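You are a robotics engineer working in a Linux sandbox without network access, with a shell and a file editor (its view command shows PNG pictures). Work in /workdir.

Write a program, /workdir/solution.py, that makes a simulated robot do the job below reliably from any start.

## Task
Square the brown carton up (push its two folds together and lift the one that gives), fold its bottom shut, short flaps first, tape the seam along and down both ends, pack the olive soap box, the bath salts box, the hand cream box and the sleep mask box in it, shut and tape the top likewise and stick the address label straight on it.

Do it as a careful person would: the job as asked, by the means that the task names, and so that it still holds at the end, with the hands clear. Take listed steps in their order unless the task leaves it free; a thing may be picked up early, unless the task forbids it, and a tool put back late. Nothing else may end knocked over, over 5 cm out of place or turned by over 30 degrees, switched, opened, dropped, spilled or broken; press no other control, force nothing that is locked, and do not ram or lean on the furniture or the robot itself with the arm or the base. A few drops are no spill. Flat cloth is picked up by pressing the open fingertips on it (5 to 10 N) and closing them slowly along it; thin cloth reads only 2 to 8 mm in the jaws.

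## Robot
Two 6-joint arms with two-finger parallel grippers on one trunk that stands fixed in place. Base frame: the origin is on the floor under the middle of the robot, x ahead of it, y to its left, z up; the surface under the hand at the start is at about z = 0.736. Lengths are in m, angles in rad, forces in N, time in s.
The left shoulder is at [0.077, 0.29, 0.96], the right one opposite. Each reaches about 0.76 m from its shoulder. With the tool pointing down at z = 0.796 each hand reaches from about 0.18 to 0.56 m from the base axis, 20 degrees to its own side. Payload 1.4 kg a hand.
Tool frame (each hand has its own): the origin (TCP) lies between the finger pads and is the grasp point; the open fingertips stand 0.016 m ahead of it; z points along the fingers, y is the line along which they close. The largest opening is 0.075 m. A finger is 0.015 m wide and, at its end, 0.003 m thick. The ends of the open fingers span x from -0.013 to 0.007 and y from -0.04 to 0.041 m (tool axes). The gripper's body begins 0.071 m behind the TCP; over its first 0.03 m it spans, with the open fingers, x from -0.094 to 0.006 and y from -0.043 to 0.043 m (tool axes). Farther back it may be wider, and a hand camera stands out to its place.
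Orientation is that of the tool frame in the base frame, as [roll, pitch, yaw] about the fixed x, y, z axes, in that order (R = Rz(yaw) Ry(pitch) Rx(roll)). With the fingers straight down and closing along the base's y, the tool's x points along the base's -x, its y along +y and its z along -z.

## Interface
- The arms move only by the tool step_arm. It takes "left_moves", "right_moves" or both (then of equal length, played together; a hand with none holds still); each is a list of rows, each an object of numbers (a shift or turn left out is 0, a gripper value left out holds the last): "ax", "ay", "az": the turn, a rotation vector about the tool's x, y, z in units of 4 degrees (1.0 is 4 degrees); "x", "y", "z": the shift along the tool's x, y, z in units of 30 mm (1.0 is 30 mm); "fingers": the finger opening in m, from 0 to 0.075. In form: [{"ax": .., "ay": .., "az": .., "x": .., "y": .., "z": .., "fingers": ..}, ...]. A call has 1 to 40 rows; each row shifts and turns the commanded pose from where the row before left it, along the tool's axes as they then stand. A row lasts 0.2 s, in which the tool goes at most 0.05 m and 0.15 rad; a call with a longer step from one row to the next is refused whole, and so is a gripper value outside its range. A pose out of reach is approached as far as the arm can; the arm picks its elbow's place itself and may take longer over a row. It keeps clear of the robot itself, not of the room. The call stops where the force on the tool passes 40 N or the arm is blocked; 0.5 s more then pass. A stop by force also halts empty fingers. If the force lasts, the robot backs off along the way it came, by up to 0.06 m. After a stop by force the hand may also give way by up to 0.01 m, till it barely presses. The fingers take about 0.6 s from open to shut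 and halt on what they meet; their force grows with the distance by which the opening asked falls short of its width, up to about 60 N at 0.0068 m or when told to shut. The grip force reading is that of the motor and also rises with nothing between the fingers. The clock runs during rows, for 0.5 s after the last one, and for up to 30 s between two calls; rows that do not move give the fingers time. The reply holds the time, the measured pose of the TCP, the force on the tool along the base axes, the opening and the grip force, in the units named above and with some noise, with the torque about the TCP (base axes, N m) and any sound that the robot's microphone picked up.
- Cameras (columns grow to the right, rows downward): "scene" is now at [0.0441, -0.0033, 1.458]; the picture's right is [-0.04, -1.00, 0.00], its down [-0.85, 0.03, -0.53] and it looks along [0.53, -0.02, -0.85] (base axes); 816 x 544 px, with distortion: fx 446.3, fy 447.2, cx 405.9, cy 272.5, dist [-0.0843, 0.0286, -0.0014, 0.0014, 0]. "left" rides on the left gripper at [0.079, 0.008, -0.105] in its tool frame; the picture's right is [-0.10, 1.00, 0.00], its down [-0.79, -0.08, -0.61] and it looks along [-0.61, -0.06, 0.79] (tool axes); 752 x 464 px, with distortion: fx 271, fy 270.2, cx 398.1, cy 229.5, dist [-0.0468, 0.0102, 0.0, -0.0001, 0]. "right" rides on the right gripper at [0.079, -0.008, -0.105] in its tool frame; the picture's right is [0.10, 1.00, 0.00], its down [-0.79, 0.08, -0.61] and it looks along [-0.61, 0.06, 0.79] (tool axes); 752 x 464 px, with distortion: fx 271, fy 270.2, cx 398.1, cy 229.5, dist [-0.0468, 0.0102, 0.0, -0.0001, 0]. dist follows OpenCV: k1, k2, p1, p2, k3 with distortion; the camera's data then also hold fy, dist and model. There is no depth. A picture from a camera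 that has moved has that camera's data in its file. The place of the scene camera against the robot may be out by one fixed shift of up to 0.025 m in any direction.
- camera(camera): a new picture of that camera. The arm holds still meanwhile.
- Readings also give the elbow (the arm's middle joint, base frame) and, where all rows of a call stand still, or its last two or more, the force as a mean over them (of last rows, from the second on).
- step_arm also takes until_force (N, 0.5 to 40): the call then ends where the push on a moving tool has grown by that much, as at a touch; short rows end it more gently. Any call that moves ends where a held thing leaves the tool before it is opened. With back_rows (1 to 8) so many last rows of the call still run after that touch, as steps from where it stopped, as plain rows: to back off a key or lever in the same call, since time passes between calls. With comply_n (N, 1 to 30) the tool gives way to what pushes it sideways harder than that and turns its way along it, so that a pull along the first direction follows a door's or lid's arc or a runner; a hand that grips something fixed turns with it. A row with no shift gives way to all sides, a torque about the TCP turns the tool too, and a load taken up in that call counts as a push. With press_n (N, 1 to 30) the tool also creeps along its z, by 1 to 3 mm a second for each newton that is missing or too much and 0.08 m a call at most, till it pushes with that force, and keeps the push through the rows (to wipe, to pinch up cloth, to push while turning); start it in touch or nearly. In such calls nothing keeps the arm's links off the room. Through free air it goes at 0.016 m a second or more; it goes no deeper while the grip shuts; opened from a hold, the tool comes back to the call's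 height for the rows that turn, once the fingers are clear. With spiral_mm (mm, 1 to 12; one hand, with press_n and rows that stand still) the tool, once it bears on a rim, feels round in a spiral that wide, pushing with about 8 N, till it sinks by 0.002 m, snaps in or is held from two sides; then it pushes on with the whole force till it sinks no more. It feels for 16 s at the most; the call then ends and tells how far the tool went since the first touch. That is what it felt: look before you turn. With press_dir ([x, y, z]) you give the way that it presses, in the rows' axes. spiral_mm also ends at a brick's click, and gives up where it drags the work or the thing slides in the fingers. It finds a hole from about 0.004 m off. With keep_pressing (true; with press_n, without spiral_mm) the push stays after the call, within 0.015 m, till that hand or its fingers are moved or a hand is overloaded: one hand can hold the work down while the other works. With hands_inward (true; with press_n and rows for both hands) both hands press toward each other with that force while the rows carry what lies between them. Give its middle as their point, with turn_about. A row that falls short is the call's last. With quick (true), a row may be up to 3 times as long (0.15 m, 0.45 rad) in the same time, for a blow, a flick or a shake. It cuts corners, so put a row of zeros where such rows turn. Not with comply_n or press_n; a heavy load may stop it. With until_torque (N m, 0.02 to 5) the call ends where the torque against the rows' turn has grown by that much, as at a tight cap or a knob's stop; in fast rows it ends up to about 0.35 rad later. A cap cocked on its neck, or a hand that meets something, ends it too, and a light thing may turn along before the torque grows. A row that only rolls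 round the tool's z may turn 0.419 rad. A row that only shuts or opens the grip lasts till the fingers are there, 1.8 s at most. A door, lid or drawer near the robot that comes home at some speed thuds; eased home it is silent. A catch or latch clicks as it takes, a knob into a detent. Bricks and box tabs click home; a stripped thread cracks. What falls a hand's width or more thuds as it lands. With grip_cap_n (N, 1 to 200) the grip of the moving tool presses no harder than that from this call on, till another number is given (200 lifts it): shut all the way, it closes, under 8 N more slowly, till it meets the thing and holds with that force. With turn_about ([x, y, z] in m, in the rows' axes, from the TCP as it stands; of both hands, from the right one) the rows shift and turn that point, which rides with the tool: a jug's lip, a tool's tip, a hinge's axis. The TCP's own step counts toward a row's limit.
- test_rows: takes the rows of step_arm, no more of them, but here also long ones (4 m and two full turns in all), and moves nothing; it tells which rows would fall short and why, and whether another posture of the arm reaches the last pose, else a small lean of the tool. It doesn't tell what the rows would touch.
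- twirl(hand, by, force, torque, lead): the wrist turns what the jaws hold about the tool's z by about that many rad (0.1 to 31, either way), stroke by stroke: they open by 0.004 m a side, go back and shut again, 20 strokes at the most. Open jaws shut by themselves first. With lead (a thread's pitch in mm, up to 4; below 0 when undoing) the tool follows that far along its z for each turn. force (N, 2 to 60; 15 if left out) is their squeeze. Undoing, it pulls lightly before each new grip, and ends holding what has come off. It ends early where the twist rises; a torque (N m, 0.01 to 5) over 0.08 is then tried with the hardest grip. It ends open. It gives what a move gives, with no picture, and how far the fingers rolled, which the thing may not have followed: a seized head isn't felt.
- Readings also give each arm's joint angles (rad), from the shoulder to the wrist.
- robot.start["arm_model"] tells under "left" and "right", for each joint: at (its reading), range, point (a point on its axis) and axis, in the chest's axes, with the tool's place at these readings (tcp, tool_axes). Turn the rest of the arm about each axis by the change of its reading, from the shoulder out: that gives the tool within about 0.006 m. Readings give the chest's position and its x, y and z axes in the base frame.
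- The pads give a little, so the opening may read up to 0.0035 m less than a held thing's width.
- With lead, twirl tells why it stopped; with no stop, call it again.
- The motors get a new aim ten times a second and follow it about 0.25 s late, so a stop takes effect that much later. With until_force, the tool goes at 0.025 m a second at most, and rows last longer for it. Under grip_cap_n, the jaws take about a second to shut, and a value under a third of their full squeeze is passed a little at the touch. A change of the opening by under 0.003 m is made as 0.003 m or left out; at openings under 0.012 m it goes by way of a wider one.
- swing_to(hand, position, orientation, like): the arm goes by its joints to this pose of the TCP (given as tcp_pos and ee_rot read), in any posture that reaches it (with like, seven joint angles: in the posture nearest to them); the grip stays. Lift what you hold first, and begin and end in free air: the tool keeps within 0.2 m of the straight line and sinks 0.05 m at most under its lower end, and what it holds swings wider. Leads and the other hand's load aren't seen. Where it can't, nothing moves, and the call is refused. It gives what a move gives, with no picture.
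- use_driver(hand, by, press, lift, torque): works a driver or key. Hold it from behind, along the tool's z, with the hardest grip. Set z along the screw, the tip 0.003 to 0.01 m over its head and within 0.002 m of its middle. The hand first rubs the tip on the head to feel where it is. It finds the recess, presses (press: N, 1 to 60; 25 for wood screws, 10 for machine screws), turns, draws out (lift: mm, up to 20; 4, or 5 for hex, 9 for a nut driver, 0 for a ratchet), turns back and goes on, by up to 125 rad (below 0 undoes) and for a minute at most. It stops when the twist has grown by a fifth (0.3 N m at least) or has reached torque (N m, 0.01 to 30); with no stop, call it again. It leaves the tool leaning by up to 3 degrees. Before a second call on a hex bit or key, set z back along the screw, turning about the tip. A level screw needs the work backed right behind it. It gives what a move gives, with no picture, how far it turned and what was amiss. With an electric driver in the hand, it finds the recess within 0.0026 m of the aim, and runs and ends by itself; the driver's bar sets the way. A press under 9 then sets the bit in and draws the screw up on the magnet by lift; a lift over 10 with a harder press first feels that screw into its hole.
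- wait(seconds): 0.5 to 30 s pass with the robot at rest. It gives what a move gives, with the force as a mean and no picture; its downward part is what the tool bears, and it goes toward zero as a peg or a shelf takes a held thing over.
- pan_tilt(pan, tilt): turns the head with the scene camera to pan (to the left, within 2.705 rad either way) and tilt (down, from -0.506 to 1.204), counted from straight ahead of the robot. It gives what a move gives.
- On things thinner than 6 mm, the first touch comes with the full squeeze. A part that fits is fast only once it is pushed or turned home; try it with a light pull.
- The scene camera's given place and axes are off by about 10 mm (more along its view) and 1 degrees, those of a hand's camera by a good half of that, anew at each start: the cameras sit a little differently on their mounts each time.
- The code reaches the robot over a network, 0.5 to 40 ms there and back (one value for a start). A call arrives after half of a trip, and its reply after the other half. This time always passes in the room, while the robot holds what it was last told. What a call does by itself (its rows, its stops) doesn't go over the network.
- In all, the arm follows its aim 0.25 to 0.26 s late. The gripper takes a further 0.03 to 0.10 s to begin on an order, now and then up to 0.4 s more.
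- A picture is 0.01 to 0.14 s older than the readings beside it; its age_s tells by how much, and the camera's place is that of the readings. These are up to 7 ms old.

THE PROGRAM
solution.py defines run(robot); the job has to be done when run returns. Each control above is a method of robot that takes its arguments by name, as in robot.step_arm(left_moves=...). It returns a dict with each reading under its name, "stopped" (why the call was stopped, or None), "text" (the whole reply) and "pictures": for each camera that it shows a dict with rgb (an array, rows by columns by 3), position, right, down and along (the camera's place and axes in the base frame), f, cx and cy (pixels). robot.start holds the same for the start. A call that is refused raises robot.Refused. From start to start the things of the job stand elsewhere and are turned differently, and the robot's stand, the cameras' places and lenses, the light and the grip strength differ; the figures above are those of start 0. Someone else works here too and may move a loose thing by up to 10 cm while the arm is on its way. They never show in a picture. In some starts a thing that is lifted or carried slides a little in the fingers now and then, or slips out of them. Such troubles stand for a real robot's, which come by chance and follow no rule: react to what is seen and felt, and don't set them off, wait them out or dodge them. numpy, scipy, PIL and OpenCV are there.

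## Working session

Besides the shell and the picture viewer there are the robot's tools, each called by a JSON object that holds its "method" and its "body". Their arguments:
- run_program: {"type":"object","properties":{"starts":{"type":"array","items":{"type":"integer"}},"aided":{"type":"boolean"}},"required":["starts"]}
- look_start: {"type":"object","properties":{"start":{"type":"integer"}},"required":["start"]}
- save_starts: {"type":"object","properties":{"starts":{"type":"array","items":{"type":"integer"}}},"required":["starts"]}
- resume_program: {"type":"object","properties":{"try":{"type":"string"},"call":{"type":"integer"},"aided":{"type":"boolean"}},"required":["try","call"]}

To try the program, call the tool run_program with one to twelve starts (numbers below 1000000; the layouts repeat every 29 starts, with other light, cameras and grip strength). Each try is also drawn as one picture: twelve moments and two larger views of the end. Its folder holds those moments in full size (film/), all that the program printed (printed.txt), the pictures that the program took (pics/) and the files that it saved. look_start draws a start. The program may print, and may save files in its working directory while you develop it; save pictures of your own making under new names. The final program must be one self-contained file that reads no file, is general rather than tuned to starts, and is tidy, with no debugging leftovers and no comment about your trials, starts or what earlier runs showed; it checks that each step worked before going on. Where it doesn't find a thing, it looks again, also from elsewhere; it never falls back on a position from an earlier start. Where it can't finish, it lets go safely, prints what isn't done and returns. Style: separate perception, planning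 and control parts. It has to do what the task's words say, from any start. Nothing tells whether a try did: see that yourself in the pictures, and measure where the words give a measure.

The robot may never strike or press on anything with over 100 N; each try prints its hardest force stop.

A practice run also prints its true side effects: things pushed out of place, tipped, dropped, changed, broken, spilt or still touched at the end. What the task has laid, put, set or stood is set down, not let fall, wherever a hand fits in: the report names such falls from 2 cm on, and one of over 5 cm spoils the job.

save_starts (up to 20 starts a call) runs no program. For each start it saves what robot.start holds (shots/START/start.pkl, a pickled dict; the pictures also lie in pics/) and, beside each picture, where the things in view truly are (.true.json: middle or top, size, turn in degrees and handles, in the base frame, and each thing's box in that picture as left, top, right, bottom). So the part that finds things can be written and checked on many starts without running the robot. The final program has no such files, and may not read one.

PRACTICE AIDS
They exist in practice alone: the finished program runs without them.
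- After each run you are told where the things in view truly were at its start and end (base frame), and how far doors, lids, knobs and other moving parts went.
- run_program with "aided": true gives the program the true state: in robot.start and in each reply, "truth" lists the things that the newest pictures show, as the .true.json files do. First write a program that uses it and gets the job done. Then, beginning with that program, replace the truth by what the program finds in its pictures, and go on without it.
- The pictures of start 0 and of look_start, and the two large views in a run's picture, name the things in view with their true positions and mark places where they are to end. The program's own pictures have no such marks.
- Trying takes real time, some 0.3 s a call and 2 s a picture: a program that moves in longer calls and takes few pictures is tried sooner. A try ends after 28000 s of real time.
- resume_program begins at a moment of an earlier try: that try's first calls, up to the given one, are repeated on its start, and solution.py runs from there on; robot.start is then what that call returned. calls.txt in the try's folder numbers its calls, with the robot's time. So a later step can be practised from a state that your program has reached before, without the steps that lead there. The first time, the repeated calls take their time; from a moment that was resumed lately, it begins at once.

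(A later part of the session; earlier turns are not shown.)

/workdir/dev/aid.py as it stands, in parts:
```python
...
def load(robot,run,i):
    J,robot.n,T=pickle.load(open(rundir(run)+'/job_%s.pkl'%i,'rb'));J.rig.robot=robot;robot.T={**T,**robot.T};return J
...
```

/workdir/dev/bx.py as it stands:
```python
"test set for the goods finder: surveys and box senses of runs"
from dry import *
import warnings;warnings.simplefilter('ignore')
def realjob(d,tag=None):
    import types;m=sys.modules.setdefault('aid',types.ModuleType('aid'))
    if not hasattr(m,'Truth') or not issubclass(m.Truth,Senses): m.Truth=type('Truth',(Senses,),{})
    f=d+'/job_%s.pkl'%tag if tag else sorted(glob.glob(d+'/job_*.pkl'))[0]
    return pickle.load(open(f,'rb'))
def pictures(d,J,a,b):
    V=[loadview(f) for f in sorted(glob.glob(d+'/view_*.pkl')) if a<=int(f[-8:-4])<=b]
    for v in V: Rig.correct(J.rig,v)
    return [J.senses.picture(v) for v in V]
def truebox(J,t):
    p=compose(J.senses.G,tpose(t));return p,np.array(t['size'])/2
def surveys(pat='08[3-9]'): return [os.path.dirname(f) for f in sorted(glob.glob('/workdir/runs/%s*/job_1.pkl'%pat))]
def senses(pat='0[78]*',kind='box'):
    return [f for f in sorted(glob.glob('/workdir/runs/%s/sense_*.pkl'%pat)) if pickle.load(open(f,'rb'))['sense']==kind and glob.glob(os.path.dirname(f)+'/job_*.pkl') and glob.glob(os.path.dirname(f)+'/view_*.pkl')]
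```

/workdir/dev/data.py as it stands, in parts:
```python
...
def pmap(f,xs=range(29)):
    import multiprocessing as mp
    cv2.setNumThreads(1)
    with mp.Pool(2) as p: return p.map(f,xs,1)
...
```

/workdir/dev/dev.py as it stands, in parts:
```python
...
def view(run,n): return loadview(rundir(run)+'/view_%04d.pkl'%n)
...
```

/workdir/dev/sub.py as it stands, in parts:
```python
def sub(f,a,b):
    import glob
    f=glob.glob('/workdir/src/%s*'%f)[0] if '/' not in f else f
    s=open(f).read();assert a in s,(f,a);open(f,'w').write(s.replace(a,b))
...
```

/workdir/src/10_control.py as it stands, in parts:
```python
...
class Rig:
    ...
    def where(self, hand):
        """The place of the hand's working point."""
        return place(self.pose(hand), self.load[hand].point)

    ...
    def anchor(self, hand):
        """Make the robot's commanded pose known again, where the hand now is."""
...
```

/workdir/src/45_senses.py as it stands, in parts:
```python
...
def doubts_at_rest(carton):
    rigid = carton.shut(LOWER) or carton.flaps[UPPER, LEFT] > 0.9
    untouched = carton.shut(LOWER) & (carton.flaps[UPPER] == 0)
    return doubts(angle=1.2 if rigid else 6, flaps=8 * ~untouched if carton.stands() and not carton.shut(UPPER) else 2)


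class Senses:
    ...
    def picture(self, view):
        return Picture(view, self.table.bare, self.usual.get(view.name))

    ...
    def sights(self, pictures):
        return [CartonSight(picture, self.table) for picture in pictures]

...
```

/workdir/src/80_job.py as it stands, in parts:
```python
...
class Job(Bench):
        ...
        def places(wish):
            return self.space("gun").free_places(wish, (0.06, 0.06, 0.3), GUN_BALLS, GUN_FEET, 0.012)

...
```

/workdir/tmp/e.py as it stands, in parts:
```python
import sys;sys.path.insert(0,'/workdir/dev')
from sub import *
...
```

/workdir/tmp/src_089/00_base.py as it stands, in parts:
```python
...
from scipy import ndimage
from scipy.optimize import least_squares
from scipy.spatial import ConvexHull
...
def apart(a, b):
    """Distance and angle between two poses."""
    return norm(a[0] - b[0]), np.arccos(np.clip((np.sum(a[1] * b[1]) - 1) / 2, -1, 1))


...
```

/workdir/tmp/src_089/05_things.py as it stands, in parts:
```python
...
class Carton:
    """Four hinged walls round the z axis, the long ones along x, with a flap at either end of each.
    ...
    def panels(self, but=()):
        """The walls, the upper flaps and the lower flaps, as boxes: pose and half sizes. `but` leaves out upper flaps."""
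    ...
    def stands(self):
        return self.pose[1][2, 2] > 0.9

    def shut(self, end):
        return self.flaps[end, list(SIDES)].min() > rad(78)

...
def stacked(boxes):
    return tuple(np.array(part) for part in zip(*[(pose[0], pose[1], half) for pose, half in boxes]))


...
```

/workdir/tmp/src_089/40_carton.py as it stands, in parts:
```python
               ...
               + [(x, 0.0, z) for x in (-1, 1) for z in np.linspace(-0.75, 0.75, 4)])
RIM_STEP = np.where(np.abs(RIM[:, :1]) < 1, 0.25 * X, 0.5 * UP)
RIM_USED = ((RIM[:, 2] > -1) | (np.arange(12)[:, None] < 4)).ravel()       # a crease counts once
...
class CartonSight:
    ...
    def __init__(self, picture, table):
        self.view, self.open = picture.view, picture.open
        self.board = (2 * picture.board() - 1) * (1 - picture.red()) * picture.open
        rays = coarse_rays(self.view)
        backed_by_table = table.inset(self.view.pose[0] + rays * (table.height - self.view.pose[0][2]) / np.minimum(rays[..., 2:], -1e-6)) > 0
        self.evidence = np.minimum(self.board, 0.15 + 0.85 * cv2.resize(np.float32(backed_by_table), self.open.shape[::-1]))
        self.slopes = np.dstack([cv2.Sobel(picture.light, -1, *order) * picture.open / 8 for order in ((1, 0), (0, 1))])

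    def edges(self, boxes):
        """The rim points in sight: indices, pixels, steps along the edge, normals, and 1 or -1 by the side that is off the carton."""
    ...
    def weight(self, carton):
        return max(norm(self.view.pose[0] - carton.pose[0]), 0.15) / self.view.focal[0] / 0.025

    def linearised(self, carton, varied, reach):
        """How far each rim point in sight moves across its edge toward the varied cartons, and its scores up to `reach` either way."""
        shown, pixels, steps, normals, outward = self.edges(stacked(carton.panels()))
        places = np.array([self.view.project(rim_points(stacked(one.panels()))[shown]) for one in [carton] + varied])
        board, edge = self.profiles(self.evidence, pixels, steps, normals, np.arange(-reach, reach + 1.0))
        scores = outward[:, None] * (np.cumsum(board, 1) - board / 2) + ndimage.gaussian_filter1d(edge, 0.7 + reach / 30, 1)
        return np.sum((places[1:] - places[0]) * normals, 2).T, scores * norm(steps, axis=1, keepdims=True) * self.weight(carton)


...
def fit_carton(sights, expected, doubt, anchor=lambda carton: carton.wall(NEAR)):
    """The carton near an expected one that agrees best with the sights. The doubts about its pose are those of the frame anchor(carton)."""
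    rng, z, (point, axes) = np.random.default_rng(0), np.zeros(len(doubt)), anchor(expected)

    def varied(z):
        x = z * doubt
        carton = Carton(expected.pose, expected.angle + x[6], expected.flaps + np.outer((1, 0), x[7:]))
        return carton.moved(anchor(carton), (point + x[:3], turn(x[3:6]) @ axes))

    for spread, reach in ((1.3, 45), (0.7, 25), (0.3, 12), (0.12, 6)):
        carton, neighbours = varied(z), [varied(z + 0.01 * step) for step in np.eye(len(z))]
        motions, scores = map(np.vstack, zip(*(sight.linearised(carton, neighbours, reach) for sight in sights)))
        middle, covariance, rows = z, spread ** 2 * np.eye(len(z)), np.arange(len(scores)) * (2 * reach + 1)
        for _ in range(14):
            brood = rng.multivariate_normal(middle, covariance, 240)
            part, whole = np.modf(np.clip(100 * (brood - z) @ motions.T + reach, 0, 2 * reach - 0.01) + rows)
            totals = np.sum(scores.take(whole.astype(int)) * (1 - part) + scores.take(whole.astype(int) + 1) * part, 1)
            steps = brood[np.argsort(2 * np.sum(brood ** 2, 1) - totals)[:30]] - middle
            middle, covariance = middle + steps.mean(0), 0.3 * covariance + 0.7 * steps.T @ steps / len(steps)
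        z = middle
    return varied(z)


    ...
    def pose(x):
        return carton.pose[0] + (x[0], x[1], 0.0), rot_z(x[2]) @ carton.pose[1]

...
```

View /workdir/tmp/m0.png

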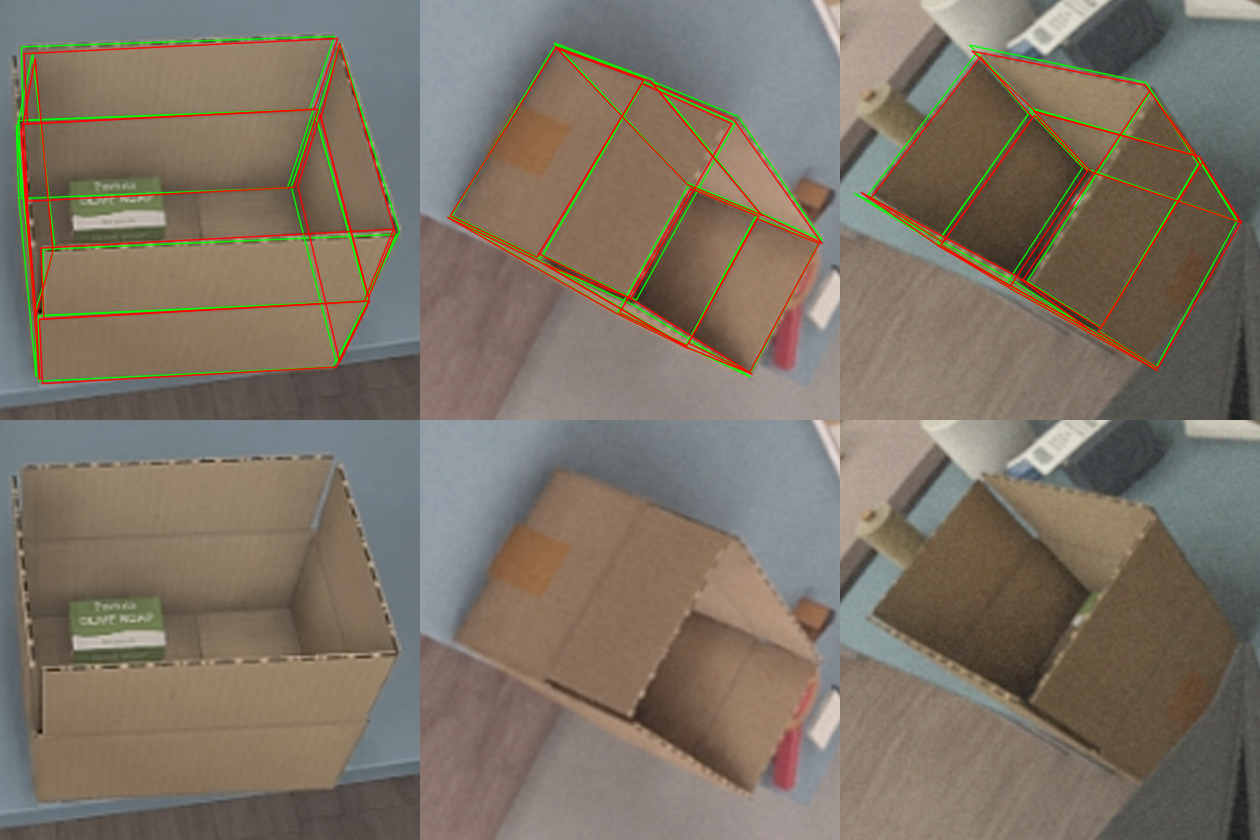

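```bash
cd /workdir && cat > tmp/k5.py <<'E'
import sys;sys.path.insert(0,'/workdir/dev')
from bx import *
"image shift of each camera at WATCH against the true carton"
def one(d):
    J=realjob(d)[0];o=[]
    for f in sorted(glob.glob(d+'/sense_*.pkl')):
        S=pickle.load(open(f,'rb'))
        if S['sense']!='carton' or not S['find'] or S['true'] is None or S['got'] is None or S['views'][1]-S['views'][0]!=2: continue
        t=S['true']
        if not(t.stands() and t.shut(LOWER)) or len(o)>3: continue
        t=Carton(t.pose,t.angle,np.where(np.abs(t.flaps)<rad(25),0,t.flaps))
        J.senses.usual=S['usual'];r=[]
        for s in J.senses.sights(pictures(d,J,*S['views'])):
            _,sc=s.linearised(t,[t],12);N=s.edges(stacked(t.panels()))[3]
            g=np.array([(x,y) for x in np.arange(-7,7.1,.5) for y in np.arange(-7,7.1,.5)])
            T=ndimage.map_coordinates(sc,[np.broadcast_to(np.arange(len(N)),(len(g),len(N))),g@N.T+12],order=1).sum(1)
            r+=list(g[T.argmax()])
        o.append(r)
    if not o: return np.zeros((0,6))
    print(d[-11:],np.median(o,0),flush=True);return np.median(o,0)[None]
A=np.vstack(pmap(one,sorted(glob.glob('/workdir/runs/'+sys.argv[1]))));print(np.round(A.mean(0),2),np.round(A.std(0),1))
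E
python3 tmp/k5.py '08[89]_*'; grep -n "WATCH =" -A2 src/*.py
```

```text
088_start40 [-1.5   1.   -0.25  0.25  2.5   2.5 ]
088_start39 [-1.    0.   -1.   -1.5   3.    4.25]
088_start41 [-1.    1.    0.    0.    3.75  4.5 ]
088_start42 [-1.   0.  -2.  -1.   1.5  3.5]
088_start44 [-1.    0.   -1.   -0.5   2.5   3.75]
088_start45 [-1.    1.   -2.   -2.    2.25  2.25]
088_start46 [ 0.   1.  -7.  -3.   1.   2.5]
088_start47 [-0.5   0.75 -2.   -2.    1.    2.25]
089_start44 [-1.    0.   -1.   -0.5   2.5   3.25]
089_start46 [-1.    0.   -2.   -1.25  2.25  0.75]
089_start48 [-1.    0.25 -2.   -2.5   2.    0.5 ]
089_start49 [ 0.    0.   -3.   -3.25  1.5   1.5 ]
089_start50 [-1.   0.  -1.  -0.5  3.5  6.5]
089_start51 [-1.    0.   -1.25 -1.5   2.5   3.25]
089_start52 [ 0.    0.   -1.5  -3.    4.    1.75]
089_start53 [ 0.    0.   -0.5  -0.75  1.5   3.5 ]
089_start55 [-1.    0.25 -1.5  -2.25  0.25  1.75]
089_start56 [-1.    0.   -1.   -1.    2.5   1.25]
089_start57 [-1.   0.  -1.5 -1.5  0.   0. ]
[-0.79  0.28 -1.66 -1.46  2.11  2.61] [0.4 0.4 1.4 1.  1.1 1.5]
src/55_rehearse.py:9:WATCH = {"left": (vec(0.42, 0.21, 1.22), tool(-52, 66, 72)), "right": (vec(0.34, -0.51, 1.05), tool(30, 64, 204))}
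src/55_rehearse.py-10-ROOMY, TIGHT, HOPELESS = 0.012, 0.004, -0.035     # the room that is aimed at, that which will do, and that which is given up
src/55_rehearse.py-11-
```

```bash
cd /workdir && cp src/40_carton.py tmp/40_old.py && cat > tmp/e.py <<'E'
import sys;sys.path.insert(0,'/workdir/dev')
from sub import *
sub('40','''    rng, z, (point, axes) = np.random.default_rng(0), np.zeros(len(doubt)), anchor(expected)
''','''    rng, (point, axes) = np.random.default_rng(0), anchor(expected)
    z, misaims = np.zeros(len(doubt)), np.zeros(2 * len(sights))
''')
sub('40','''        motions, scores = map(np.vstack, zip(*(sight.linearised(carton, neighbours, reach) for sight in sights)))
        middle, covariance, rows = z, spread ** 2 * np.eye(len(z)), np.arange(len(scores)) * (2 * reach + 1)
''','''        motions, slips, scores = zip(*(sight.linearised(carton, neighbours, reach) for sight in sights))
        motions, scores, middle = np.c_[np.vstack(motions), block_diag(*slips)], np.vstack(scores), np.r_[z, misaims]
        covariance, rows = spread ** 2 * np.eye(len(middle)), np.arange(len(scores)) * (2 * reach + 1)
''')
sub('40','100 * (brood - z) @ motions.T','(brood - np.r_[z, 0 * misaims]) @ motions.T')
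sub('40','        z = middle\n','        z, misaims = np.split(middle, [len(z)])\n')
sub('40','''        return np.sum((places[1:] - places[0]) * normals, 2).T, scores * norm(steps, axis=1, keepdims=True) * self.weight(carton)''',
'''        return (100 * np.sum((places[1:] - places[0]) * normals, 2).T, normals * MISAIM[self.view.name != "scene"],
                scores * norm(steps, axis=1, keepdims=True) * self.weight(carton))''')
sub('40','RIM_STEP =','MISAIM = [0.3, 2.0]\nRIM_STEP =')
sub('00','from scipy.optimize','from scipy.linalg import block_diag\nfrom scipy.optimize')
E
python3 tmp/e.py; cat > tmp/k6.py <<'E'
import sys;sys.path.insert(0,'/workdir/dev')
from bx import *
"pose errors of standing cartons for some MISAIM values"
V=[(1e-3,1e-3),(.3,1.5),(.3,3),(1,3)]
def one(d):
    J=realjob(d)[0];o=[]
    for f in sorted(glob.glob(d+'/sense_*.pkl'))[::3]:
        S=pickle.load(open(f,'rb'))
        if S['sense']!='carton' or S['true'] is None or S['got'] is None: continue
        e,t,g=S['expected'],S['true'],S['got']
        if apart(e.pose,t.pose)[0]>.025 or apart(g.pose,t.pose)[0]>.01: continue
        if g.shut(LOWER): e=Carton(e.pose,e.angle,np.where(np.abs(e.flaps)<rad(25),0,e.flaps))
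        J.senses.usual=S['usual'];s=J.senses.sights(pictures(d,J,*S['views']));r=[]
        for v in V:
            sol.MISAIM[:]=v;n=fit_carton(s,e,doubts_at_rest(e));r.append([norm((n.pose[0]-t.pose[0])[:2])*1000,deg(apart(n.pose,t.pose)[1]),abs(deg(n.angle-t.angle)),np.median(np.abs(deg(n.flaps-t.flaps))[0]),S['find']])
        o.append(r)
    return np.array(o)
A=np.vstack(pmap(one,sorted(glob.glob('/workdir/runs/'+sys.argv[1]))))
for k in (0,1):
    B=A[A[:,0,4]==k];print(len(B));print(np.c_[np.round(np.sqrt((B**2).mean(0)),2),np.round(B.max(0),1)])
E
python3 tmp/k6.py '089_*'
```

```text
85
[[2.11 0.9  0.67 1.09 0.   4.6  2.1  2.1  3.3  0.  ]
 [2.11 0.75 0.55 1.   0.   4.3  2.   1.2  3.5  0.  ]
 [2.1  0.71 0.52 1.04 0.   4.5  1.6  1.3  3.3  0.  ]
 [2.33 0.69 0.49 1.07 0.   5.   1.7  1.3  4.4  0.  ]]
57
[[1.89 0.86 0.9  1.92 1.   3.6  2.2  2.4  9.2  1.  ]
 [1.61 0.66 0.55 1.52 1.   2.9  1.2  1.1  7.4  1.  ]
 [1.94 0.65 0.55 1.53 1.   3.7  1.2  1.4  7.5  1.  ]
 [1.9  0.64 0.53 1.54 1.   3.3  1.1  1.4  7.6  1.  ]]
```

```bash
cd /workdir && cat > tmp/e.py <<'E'
import sys;sys.path.insert(0,'/workdir/dev')
from sub import *
sub('40','MISAIM = [0.3, 2.0]\n','')
sub('40','normals * MISAIM[self.view.name != "scene"],\n                scores','normals * self.misaim,\n                scores')
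sub('40','''        self.view, self.open = picture.view, picture.open
''','''        self.view, self.open = picture.view, picture.open
        self.misaim = 0.3 if picture.view.name == "scene" else 1.8      # by how many pixels the whole picture may be off
''')
sub('40','''"""How far each rim point in sight moves across its edge toward the varied cartons, and its scores up to `reach` either way."""''',
'''"""How each rim point in sight moves across its edge with the carton and with the camera's aim, and its scores up to `reach` either way."""''')
E
python3 tmp/e.py; sed -n 1,330p src/60_moves.py
```

```text
# ======================================================================================
# Planning: the manoeuvres
# ======================================================================================
# In this part the angles of hands, flaps and the gun are in degrees, and forces in N.

FLAT_BALLS = filling(FLAT_HALF + 0.002, 0.025)
CARTON_BALLS, HANGING_BALLS = filling((0.122, 0.092, 0.0), 0.03), filling((0.15, 0.085, LONG_HINGE + FLAP), 0.03)
SKEWED_BALLS = filling((0.158, 0.092, 0.0), 0.03)
FEET = CORNERS[::2] * (0.1, 0.07, 0.0)


def slanting(frame, along, across=0.0, roll=0.0):
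    """The tool rotation that points down, leaning toward a frame's x and y; unrolled, it closes along that y."""
    return frame[1] @ rot_x(rad(across)) @ tool(0, along, roll)


def touching(frame, point, R, force=(0.0, 0.0, 0.0), at=TIP):
    """The tool pose that brings the fingertips to a point of a frame, and pushes with a force in its axes."""
    return pushing(holding(place(frame, point), R, at), frame[1] @ force)


def spot(do, height, *yaws):
    """A level pose between the arms, for the carton."""
    return vec(do.choose(0.3, 0.42, 0.62), do.choose(-0.32, -0.16, 0.0), height), rot_z(rad(do.choose(*yaws)))


def load_of(grip, balls, weight, centre=(0.0, 0.0, 0.0), point=None):
    """The load of a hand whose pose is `grip` in the frame of the thing that it holds."""
    return Load(np.column_stack([local(grip, balls[:, :3]), balls[:, 3]]), weight, local(grip, centre), TIP if point is None else local(grip, point))


def slide(do, box, way, points, look):
    """Slide a box through some poses under closed fingertips, which press on these points of its top, given as shares of its size."""
    pose, points = box[0], {hand: vec(*point, 1.0) * box[1] for hand, point in points.items()}
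    R = {hand: tool(do.choose(-110, -15 - 45 * SIDE[hand], 80), do.choose(0, 20, 55), do.choose(-90, 0, 90)) for hand in points}

    def tips(pose, lift, force, before=None):
        do.among([(pose, box[1])])
        drag = {hand: 0.4 * level(place(pose, points[hand]) - place(before, points[hand]) + 1e-6) if before else 0 * UP for hand in points}
        return {hand: pushing(touching(pose, points[hand] + lift * UP, R[hand]), force * (drag[hand] - UP)) for hand in points}

    do.mind(*(0.05 * (R[hand][2, 0] + 0.4 * abs(R[hand][2, 1]) + 0.25) for hand in points))   # the tips' camera side is slippery
    do.travel(0.0, **tips(pose, 0.025, 0))
    look()
    for force in (0, 4):
        do.move(0.012, **tips(pose, 0, force))
    for before, pose in zip([pose] + way, way):
        do.move(0.012, **tips(before, 0, 4, blend(before, pose, -0.1)))
        do.move(0.012, **tips(pose, 0, 4, before))
    for lift in (0, 0.03):
        do.move(0.012, **tips(pose, lift, 0))


def slide_carton(do, carton, box, way):
    points = {hand: (-SIDE[hand] * do.choose(0.2, 0.65, 0.85), do.choose(-0.7, 0.0, 0.7)) for hand in HANDS}
    slide(do, box, way, points, partial(do.see, "carton", carton))


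# ---- Squaring the carton up

def shift_flat(do, carton, following):
    """Slide the flat carton to where a manoeuvre can follow."""
    flat = flat_of(carton)
    goal = spot(do, flat[0][2], -120, -90, -60)
    bulge = vec(do.choose(-0.1, 0.0, 0.1), do.choose(-0.1, 0.0, 0.1), 0.0)
    way = [shifted(blend(flat, goal, t)[:2], 4 * t * (1 - t) * bulge) for t in np.linspace(0, 1, 6)[1:]]
    for pose in way:
        do.fit_in(pose, FLAT_BALLS, FEET * 0.6)
    slide_carton(do, carton, (flat, FLAT_HALF * (1, 1, 1.6)), way)
    do.ahead(following, carton.moved(flat, goal))
    return carton.moved(flat, goal)


def open_up(do, carton, depths, forces):
    """Push the flat carton's folds together and lift the right one until the walls stand; gives it as it then lies.

    It gives only if the fingertips meet its folds just under their seams, by `depths`. So the hands lean, and each rests its
    idle finger on something: the right one on the carton, which tips its left fold up, and the left one on the table."""
    flat, across = flat_of(carton), {"left": do.choose(-8, 0, 28), "right": do.choose(-8, 0, 18)}
    heights = {"left": 0.0091 - depths["left"] - 0.008 * rad(abs(across["left"])),
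               "right": 0.0048 + depths["right"] + 0.004 * rad(abs(across["right"]))}     # tip over tip
    leans = {"left": [do.choose(28, 32, 36)] * 2, "right": [19, do.choose(19, 21, 30)]}
    opening = {hand: heights[hand] / np.sin(rad(leans[hand][0])) / np.cos(rad(across[hand])) for hand in HANDS}
    offset, raised = dict.fromkeys(HANDS, np.zeros(3)), 0.0106 - depths["left"]

    def tip(hand, x, z=raised, force=(0, 0, 0), angle=0.0):
        R = slanting(flat, SIDE[hand] * np.interp(angle, (0, 7), leans[hand]), across[hand], -90)
        return shifted(touching(flat, (x, 0.0, z), R, force, TIP - opening[hand] / 2 * Y), offset[hand])

    def lift(angle, radius, force):
        x, _, z = vec((LONG - SHORT) / 2, 0.0, BOARD) + rot_y(-rad(angle)) @ (radius, 0.0, -0.008 * angle / 88)
        push = -force * unit((x + FLAT_HALF[0], 0.0, z - raised))
        do.among(lying(flat, rad(angle)).panels()[LEFT::4] if angle > 70 else [])
        do.move(0.008, left=tip("left", -0.192, force=(-push[0], 0, -2.5 - force / 15)), right=tip("right", x, z, push, angle))
        return x, z

    def slack():
        lags = do.see("lags", dict.fromkeys(HANDS, np.zeros(3)))
        return (lags["right"] - lags["left"]) @ flat[1][:, 0]

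    do.among([(above(flat, BOARD), vec(*FLAT_HALF[:2], BOARD))])
    do.fit_in(flat, np.zeros((1, 4)), [(-0.23, -0.02, 0.0), (0.19, -0.02, 0.0)])
    do.travel(opening["left"], left=tip("left", -0.2, 0.05))
    do.travel(opening["right"] + 0.012, right=tip("right", 0.19, 0.04))
    flat = flat_of(do.see("carton", carton))
    do.move(0.015, settle=HANDS, left=tip("left", -0.2, 0.03), right=tip("right", 0.19, 0.02))
    do.move(0.006, left=tip("left", -0.2, force=(0, 0, -3)), right=tip("right", 0.19, BOARD, (0, 0, -3.5)))
    do.grip(right=opening["right"])
    offset = do.see("lags", offset)
    offset = {**offset, "right": offset["right"] + flat[1][:, 0] * ((offset["left"] - offset["right"]) @ flat[1][:, 0])}
    flat = shifted(flat, -0.008 * flat[1][:, 0])
    do.move(0.004, left=tip("left", -0.192, force=(0, 0, -3)), right=tip("right", 0.189, BOARD, (-2, 0, -3)))
    do.move(0.004, left=tip("left", -0.192, force=(1, 0, -4)), right=tip("right", 0.189, BOARD, (-5.5, 0, -3.5)))
    do.move(0.004, left=tip("left", -0.192, force=(10, 0, -4)), right=tip("right", 0.19, BOARD, (-10, 0, -4.5)))
    lift(3, SHORT, 10)
    lift(7, SHORT, 10)
    before = slack()
    for force in forces:
        for stage in ((9, SHORT, force), (15, SHORT, force), (28, SHORT, 10)):
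            lift(*stage)
        if slack() < before + 0.005:
            break
        lift(9, SHORT, 10)
    else:
        lift(2, SHORT, 10)
        do.move(0.008, left=[tip("left", -0.192), tip("left", -0.21, 0.045)], right=[tip("right", 0.19, BOARD), tip("right", 0.2, 0.04)])
        return lying(flat, carton.angle)
    for stage in ((40, 0.159, 4), (60, 0.158, 3), (75, 0.15, 2), (90, 0.148, 1.5)):
        x, z = lift(*stage)
    do.among([])
    do.move(0.012, right=[tip("right", x + 0.02, z + 0.02, angle=90), tip("right", x + 0.125, z + 0.02, angle=90)])
    do.move(0.02, left=[tip("left", -0.205, 0.02, angle=90), tip("left", -0.215, 0.1, angle=90)])
    carton = lying(flat, rad(26))
    do.ahead(lift_and_shear, carton, {hand: flap_grip(do, hand) for hand in HANDS})
    return carton


def flap_grip(do, hand):
    """A hand's pose in the frame of the short flap that it holds by the free edge."""
    along = do.choose(-0.045, -0.03, 0.03) if hand == "left" else do.choose(-0.035, 0.0, 0.03)
    return vec(along, 0.0, FLAP - 0.022), tool(0, do.choose(-30, 0, 30), 180 * (hand == "left"))


def lift_and_shear(do, carton, grips):
    """Lift the lying carton by its short flaps, and shear it past square so that it will stay nearly square."""
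    own = grips["left"][0], rot_x(rad(do.choose(64, 73, 78)) - carton.angle) @ grips["left"][1]
    outward = carton.pose[1][:, 2]
    do.among(carton.panels())
    do.travel(0.05, left=shifted(compose(carton.flap(LEFT), own), 0.025 * outward + 0.005 * UP))
    carton = do.see("carton", carton)
    first = compose(carton.flap(LEFT), own)
    do.among(carton.panels(but=[LEFT]))
    do.move(0.015, settle=["left"], left=first)
    do.grip(left=0.028)
    do.among([])
    do.move(0.01, {"left": 0.0}, left=shifted(first, 0.04 * UP - 0.005 * outward))
    do.take("left", BOARD, Load(weight=0.5))

    middle = vec(do.choose(0.4, 0.46, 0.52), do.choose(-0.12, 0.0, 0.08), carton.wall(NEAR)[0][2] + do.choose(0.24, 0.27, 0.34))
    aloft = middle, rot_z(rad(do.choose(-20, 0, 20))) @ rot_y(-rad(do.choose(40, 55, 65))) @ rot_z(-SQUARE)
    held = Carton(aloft, rad(do.choose(38, 50, 65))).flap(LEFT)
    hanging = Carton(aloft, rad(62)).folded([LEFT], -17)
    lifted = compose(above(first, 0.22), invert(grips["left"]))
    for t in (0.6, 1.0):
        hanging = hanging.moved(hanging.flap(LEFT), blend(lifted, held, t))
        do.fit_in(hanging.pose, HANGING_BALLS)
    do.move(0.02, settle=["left"], left=[above(first, 0.22), compose(held, grips["left"])])
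    hanging = do.see("hanging", hanging)

    second = compose(hanging.flap(RIGHT), grips["right"])
    do.among(hanging.panels())
    do.travel(0.06, right=backed(second, 0.055))
    do.move(0.015, settle=["right"], right=second)
    do.take("right", BOARD)
    do.among([])
    for angle, hold in ((70, 0), (100, 0), (134, 10), (82, 0)):
        carton = Carton(aloft, rad(angle))
        do.move(0.015, hold=hold, **{hand: compose(carton.flap(END_WALL[hand]), grips[hand]) for hand in HANDS})
    return carton


def stand_up(do, carton):
    """Square the lying carton up in the air, and stand it on its lower flaps."""
    grips, height = {hand: flap_grip(do, hand) for hand in HANDS}, carton.wall(NEAR)[0][2] - BOARD / 2
    aloft = lift_and_shear(do, carton, grips)
    carton = Carton(spot(do, height + LONG_HINGE + FLAP, -105, -82, -60), rad(67))
    do.fit_in(carton.pose, SKEWED_BALLS, FEET)
    do.fit_in(blend(aloft.pose, above(carton.pose, 0.07), 0.6), HANGING_BALLS)
    carried, down = (compose(carton.flap(RIGHT, UPPER, rad(angle)), grips["right"]) for angle in (-12, -4))
    do.bear("right", Load(weight=0.5, source=down))
    do.release("left", 0.04)
    do.move(0.02, left=backed(compose(aloft.flap(LEFT), grips["left"]), 0.06))
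    do.among(aloft.panels())
    do.rest("left")
    do.among([])
    do.move(0.02, settle=["right"], right=[above(carried, 0.07), above(carried, 0.025)])
    do.move(0.008, right=[carried, pushing(down, -1.5 * UP)])
    do.release("right", 0.03)
    do.move(0.02, right=backed(down, 0.06))
    do.ahead(tuck, carton, DEEPEST)
    return carton


# ---- Folding

DEEPEST = 135       # a flap that is bent in so far stays nearly level


def on_flap(carton, hand, angle, along, R, force, at=TIP, radius=0.055):
    """The pose in which a hand pushes its short flap shut with its fingertips. The crease gets softer as it bends."""
    force *= np.interp(angle, (60, 110), (1, 0.8))
    return touching(carton.flap(END_WALL[hand], UPPER, rad(angle)), (along, -BOARD / 2, radius), R, force * Y, at)


def bearing(pose, other):
    """A hand's pose in which it holds the carton against the push of the other one."""
    return pushing(pose, -push_of(other) * (1, 1, 0))


def tuck(do, carton, deepest):
    """Turn the carton square by its short flaps, and bend the left one in between the long ones, which keeps it so.

    The left hand begins that with the flap in its grip; then it opens, and pushes on with its outer finger."""
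    grip = vec(do.choose(-0.03, 0.0, 0.02), 0.0, FLAP - 0.022), tool(0, do.choose(-30, 0, 35))
    along, across, share = do.choose(0.0, 0.015, 0.035), (do.choose(-10, 15, 35), do.choose(0, 20, 40)), do.choose(0.0, 0.5, 1.0)

    def hands(carton, bend=0, force=0.0):
        first, opening = deg(carton.flaps[UPPER, LEFT]), BOARD if bend <= 12 else 0.036
        R = carton.wall(LEFT)[1] @ rot_x(rad(np.interp(bend, (0, 12, 60), (-first, -first - 12, 24))))
        R = R @ tool(0, -np.interp(bend, (12, 110), across), 180)
        left = on_flap(carton, "left", first + bend, along, R, force, TIP + opening / 2 * Y)
        return {"left": left, "right": bearing(compose(carton.flap(RIGHT), grip), left)}

    def ways(stages):
        return {hand: [stage[hand] for stage in stages] for hand in HANDS}

    do.among(carton.panels())
    do.travel(0.04, **{hand: backed(hands(carton)[hand], 0.055) for hand in reversed(HANDS)})
    carton = do.see("carton", carton)
    do.among(carton.panels(but=ENDS))
    do.move(0.015, **hands(carton))
    for hand in HANDS:
        do.take(hand, BOARD)
    turns = [Carton(compose(carton.pose, (np.zeros(3), rot_z(share * (carton.angle - angle)))), angle, carton.flaps)
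             for angle in np.linspace(carton.angle, rad(91), 3)[1:]]
    carton = Carton(turns[-1].pose, SQUARE, carton.flaps)
    do.fit_in(carton.pose, CARTON_BALLS, FEET)
    do.among([])
    do.move(0.01, **ways([hands(one) for one in turns]))
    do.among(carton.panels(but=ENDS))
    last = min(deepest, 120) - deg(carton.flaps[UPPER, LEFT])
    do.move(0.008, **hands(carton, 12, 2.5))
    do.move(0.012, {"left": 0.036}, **hands(carton, 20, 4))
    do.move(0.008, hold=5, **ways([hands(carton, bend, 4.8) for bend in np.linspace(36, last, 5)]))
    do.move(0.015, **ways([hands(carton, bend) for bend in (last - 25, 70, 40)]))
    do.release("right", 0.03)
    do.move(0.02, **{hand: backed(pose, 0.055) for hand, pose in hands(carton, 40).items()})
    do.ahead(fold_flaps, carton.folded([LEFT], 70), DEEPEST)
    return carton.folded([LEFT], 70)


def long_flap_grip(carton, hand, tilt, angle, force=0.0):
    """The pose in which a hand holds its long flap by the corner at its own end of the carton."""
    grip = vec(-0.1, 0.0, 0.07), tool(0, 90 - tilt, 90 - 90 * SIDE[hand])
    return pushing(compose(carton.flap(SIDE_WALL[hand], UPPER, rad(angle)), grip), -force * UP)


def fold_flaps(do, carton, deepest):
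    """Fold the right flap and then the long ones. The left hand ends holding the near flap, which stands half open."""
    tilt = {"left": do.choose(10, 25, 45), "right": do.choose(25, 45, 65)}
    first, held = deg(carton.flaps[UPPER]), {}     # a hand that holds the carton goes by how it was seen before the grip

    def grip(hand, angle=None, force=0.0):
        return long_flap_grip(held.get(hand, carton), hand, tilt[hand], deg(carton.flaps[UPPER, SIDE_WALL[hand]]) if angle is None else angle, force)

    def approach(hand, twist):
        R = grip(hand, deg(carton.flaps[UPPER, SIDE_WALL[hand]]) + twist)[1]
        do.among(carton.panels())
        do.travel(0.04, **{hand: (backed(grip(hand), 0.05)[0], R)})
        return R

    def seize(hand, R):
        do.among(carton.panels(but=ENDS + (SIDE_WALL[hand],)))
        do.move(0.015, **{hand: (grip(hand)[0], R)})
        do.take(hand, BOARD)

    def bend(hand):
        do.move(0.02, **{hand: [grip(hand, angle, 2) for angle in np.linspace(first[SIDE_WALL[hand]] + 10, 45, 3)]})

    R = approach("left", do.choose(-5, 0, 5))
    carton = do.see("carton", carton)
    seize("left", R)
    if first[RIGHT] < 60:
        leans, across, along = (do.choose(43, 50, 60), do.choose(28, 35, 55)), do.choose(-15, 0, 30), do.choose(-0.03, -0.02, 0.02)

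        def tip(angle, force):
            """The tips aim farther out where they would slide toward the hinge."""
            R = slanting(carton.pose, -np.interp(angle, (30, 80), leans), across, 180)
            return on_flap(carton, "right", angle, along, R, force, radius=np.interp(angle, (0, 45, 100), (0.058, 0.069, 0.056)))

        do.among(carton.panels(but=[NEAR]))
        do.travel(0.0, right=tip(first[RIGHT] - 22, 0))
        do.among(carton.panels(but=ENDS + (NEAR,)))
        for tips in ([tip(first[RIGHT], 0), tip(first[RIGHT] + 20, 4.8), tip(first[RIGHT] + 42, 4.8)],
                     [tip(angle, 4.8) for angle in np.linspace(first[RIGHT] + 55, deepest, 4)]):
            do.move(0.01, hold=len(tips), right=tips, left=[bearing(grip("left", -3), pose) for pose in tips])
        do.move(0.02, right=[tip(angle, 0) for angle in np.linspace(deepest - 15, 40, 4)], left=grip("left"))
        carton = carton.folded([RIGHT], 78)
    if first[NEAR] < 25:
        press = partial(touching, R=slanting(carton.pose, -do.choose(22, 30, 38), do.choose(-10, 0, 25)))
        do.among(carton.panels())
        do.travel(0.0, right=press(carton.pose, (-0.05, 0.03, SHORT_HINGE + 0.05)))
        do.among(carton.panels(but=ENDS + (NEAR,)))
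        do.move(0.012, right=press(carton.pose, (-0.05, 0.03, SHORT_HINGE - 0.02), force=-3 * UP))
        bend("left")
        do.move(0.02, right=press(carton.pose, (-0.02, 0.035, SHORT_HINGE + 0.1)))
    carton = carton.folded([NEAR], 45)
    R = approach("right", do.choose(0, 15, 25))
    held["left"], carton = carton, do.see("carton", carton)
    seize("right", R)
    bend("right")
    do.among([])
    do.move(0.02, hold=8, **{hand: [grip(hand, angle, 3) for angle in (62, 80)] for hand in HANDS})
    do.move(0.02, **{hand: [grip(hand, angle) for angle in (62, 42)] for hand in HANDS})
    do.release("right", 0.03)
    do.move(0.02, right=backed(grip("right", 42), 0.06))
    return held["left"].folded(SIDES, 42), tilt["left"]
```

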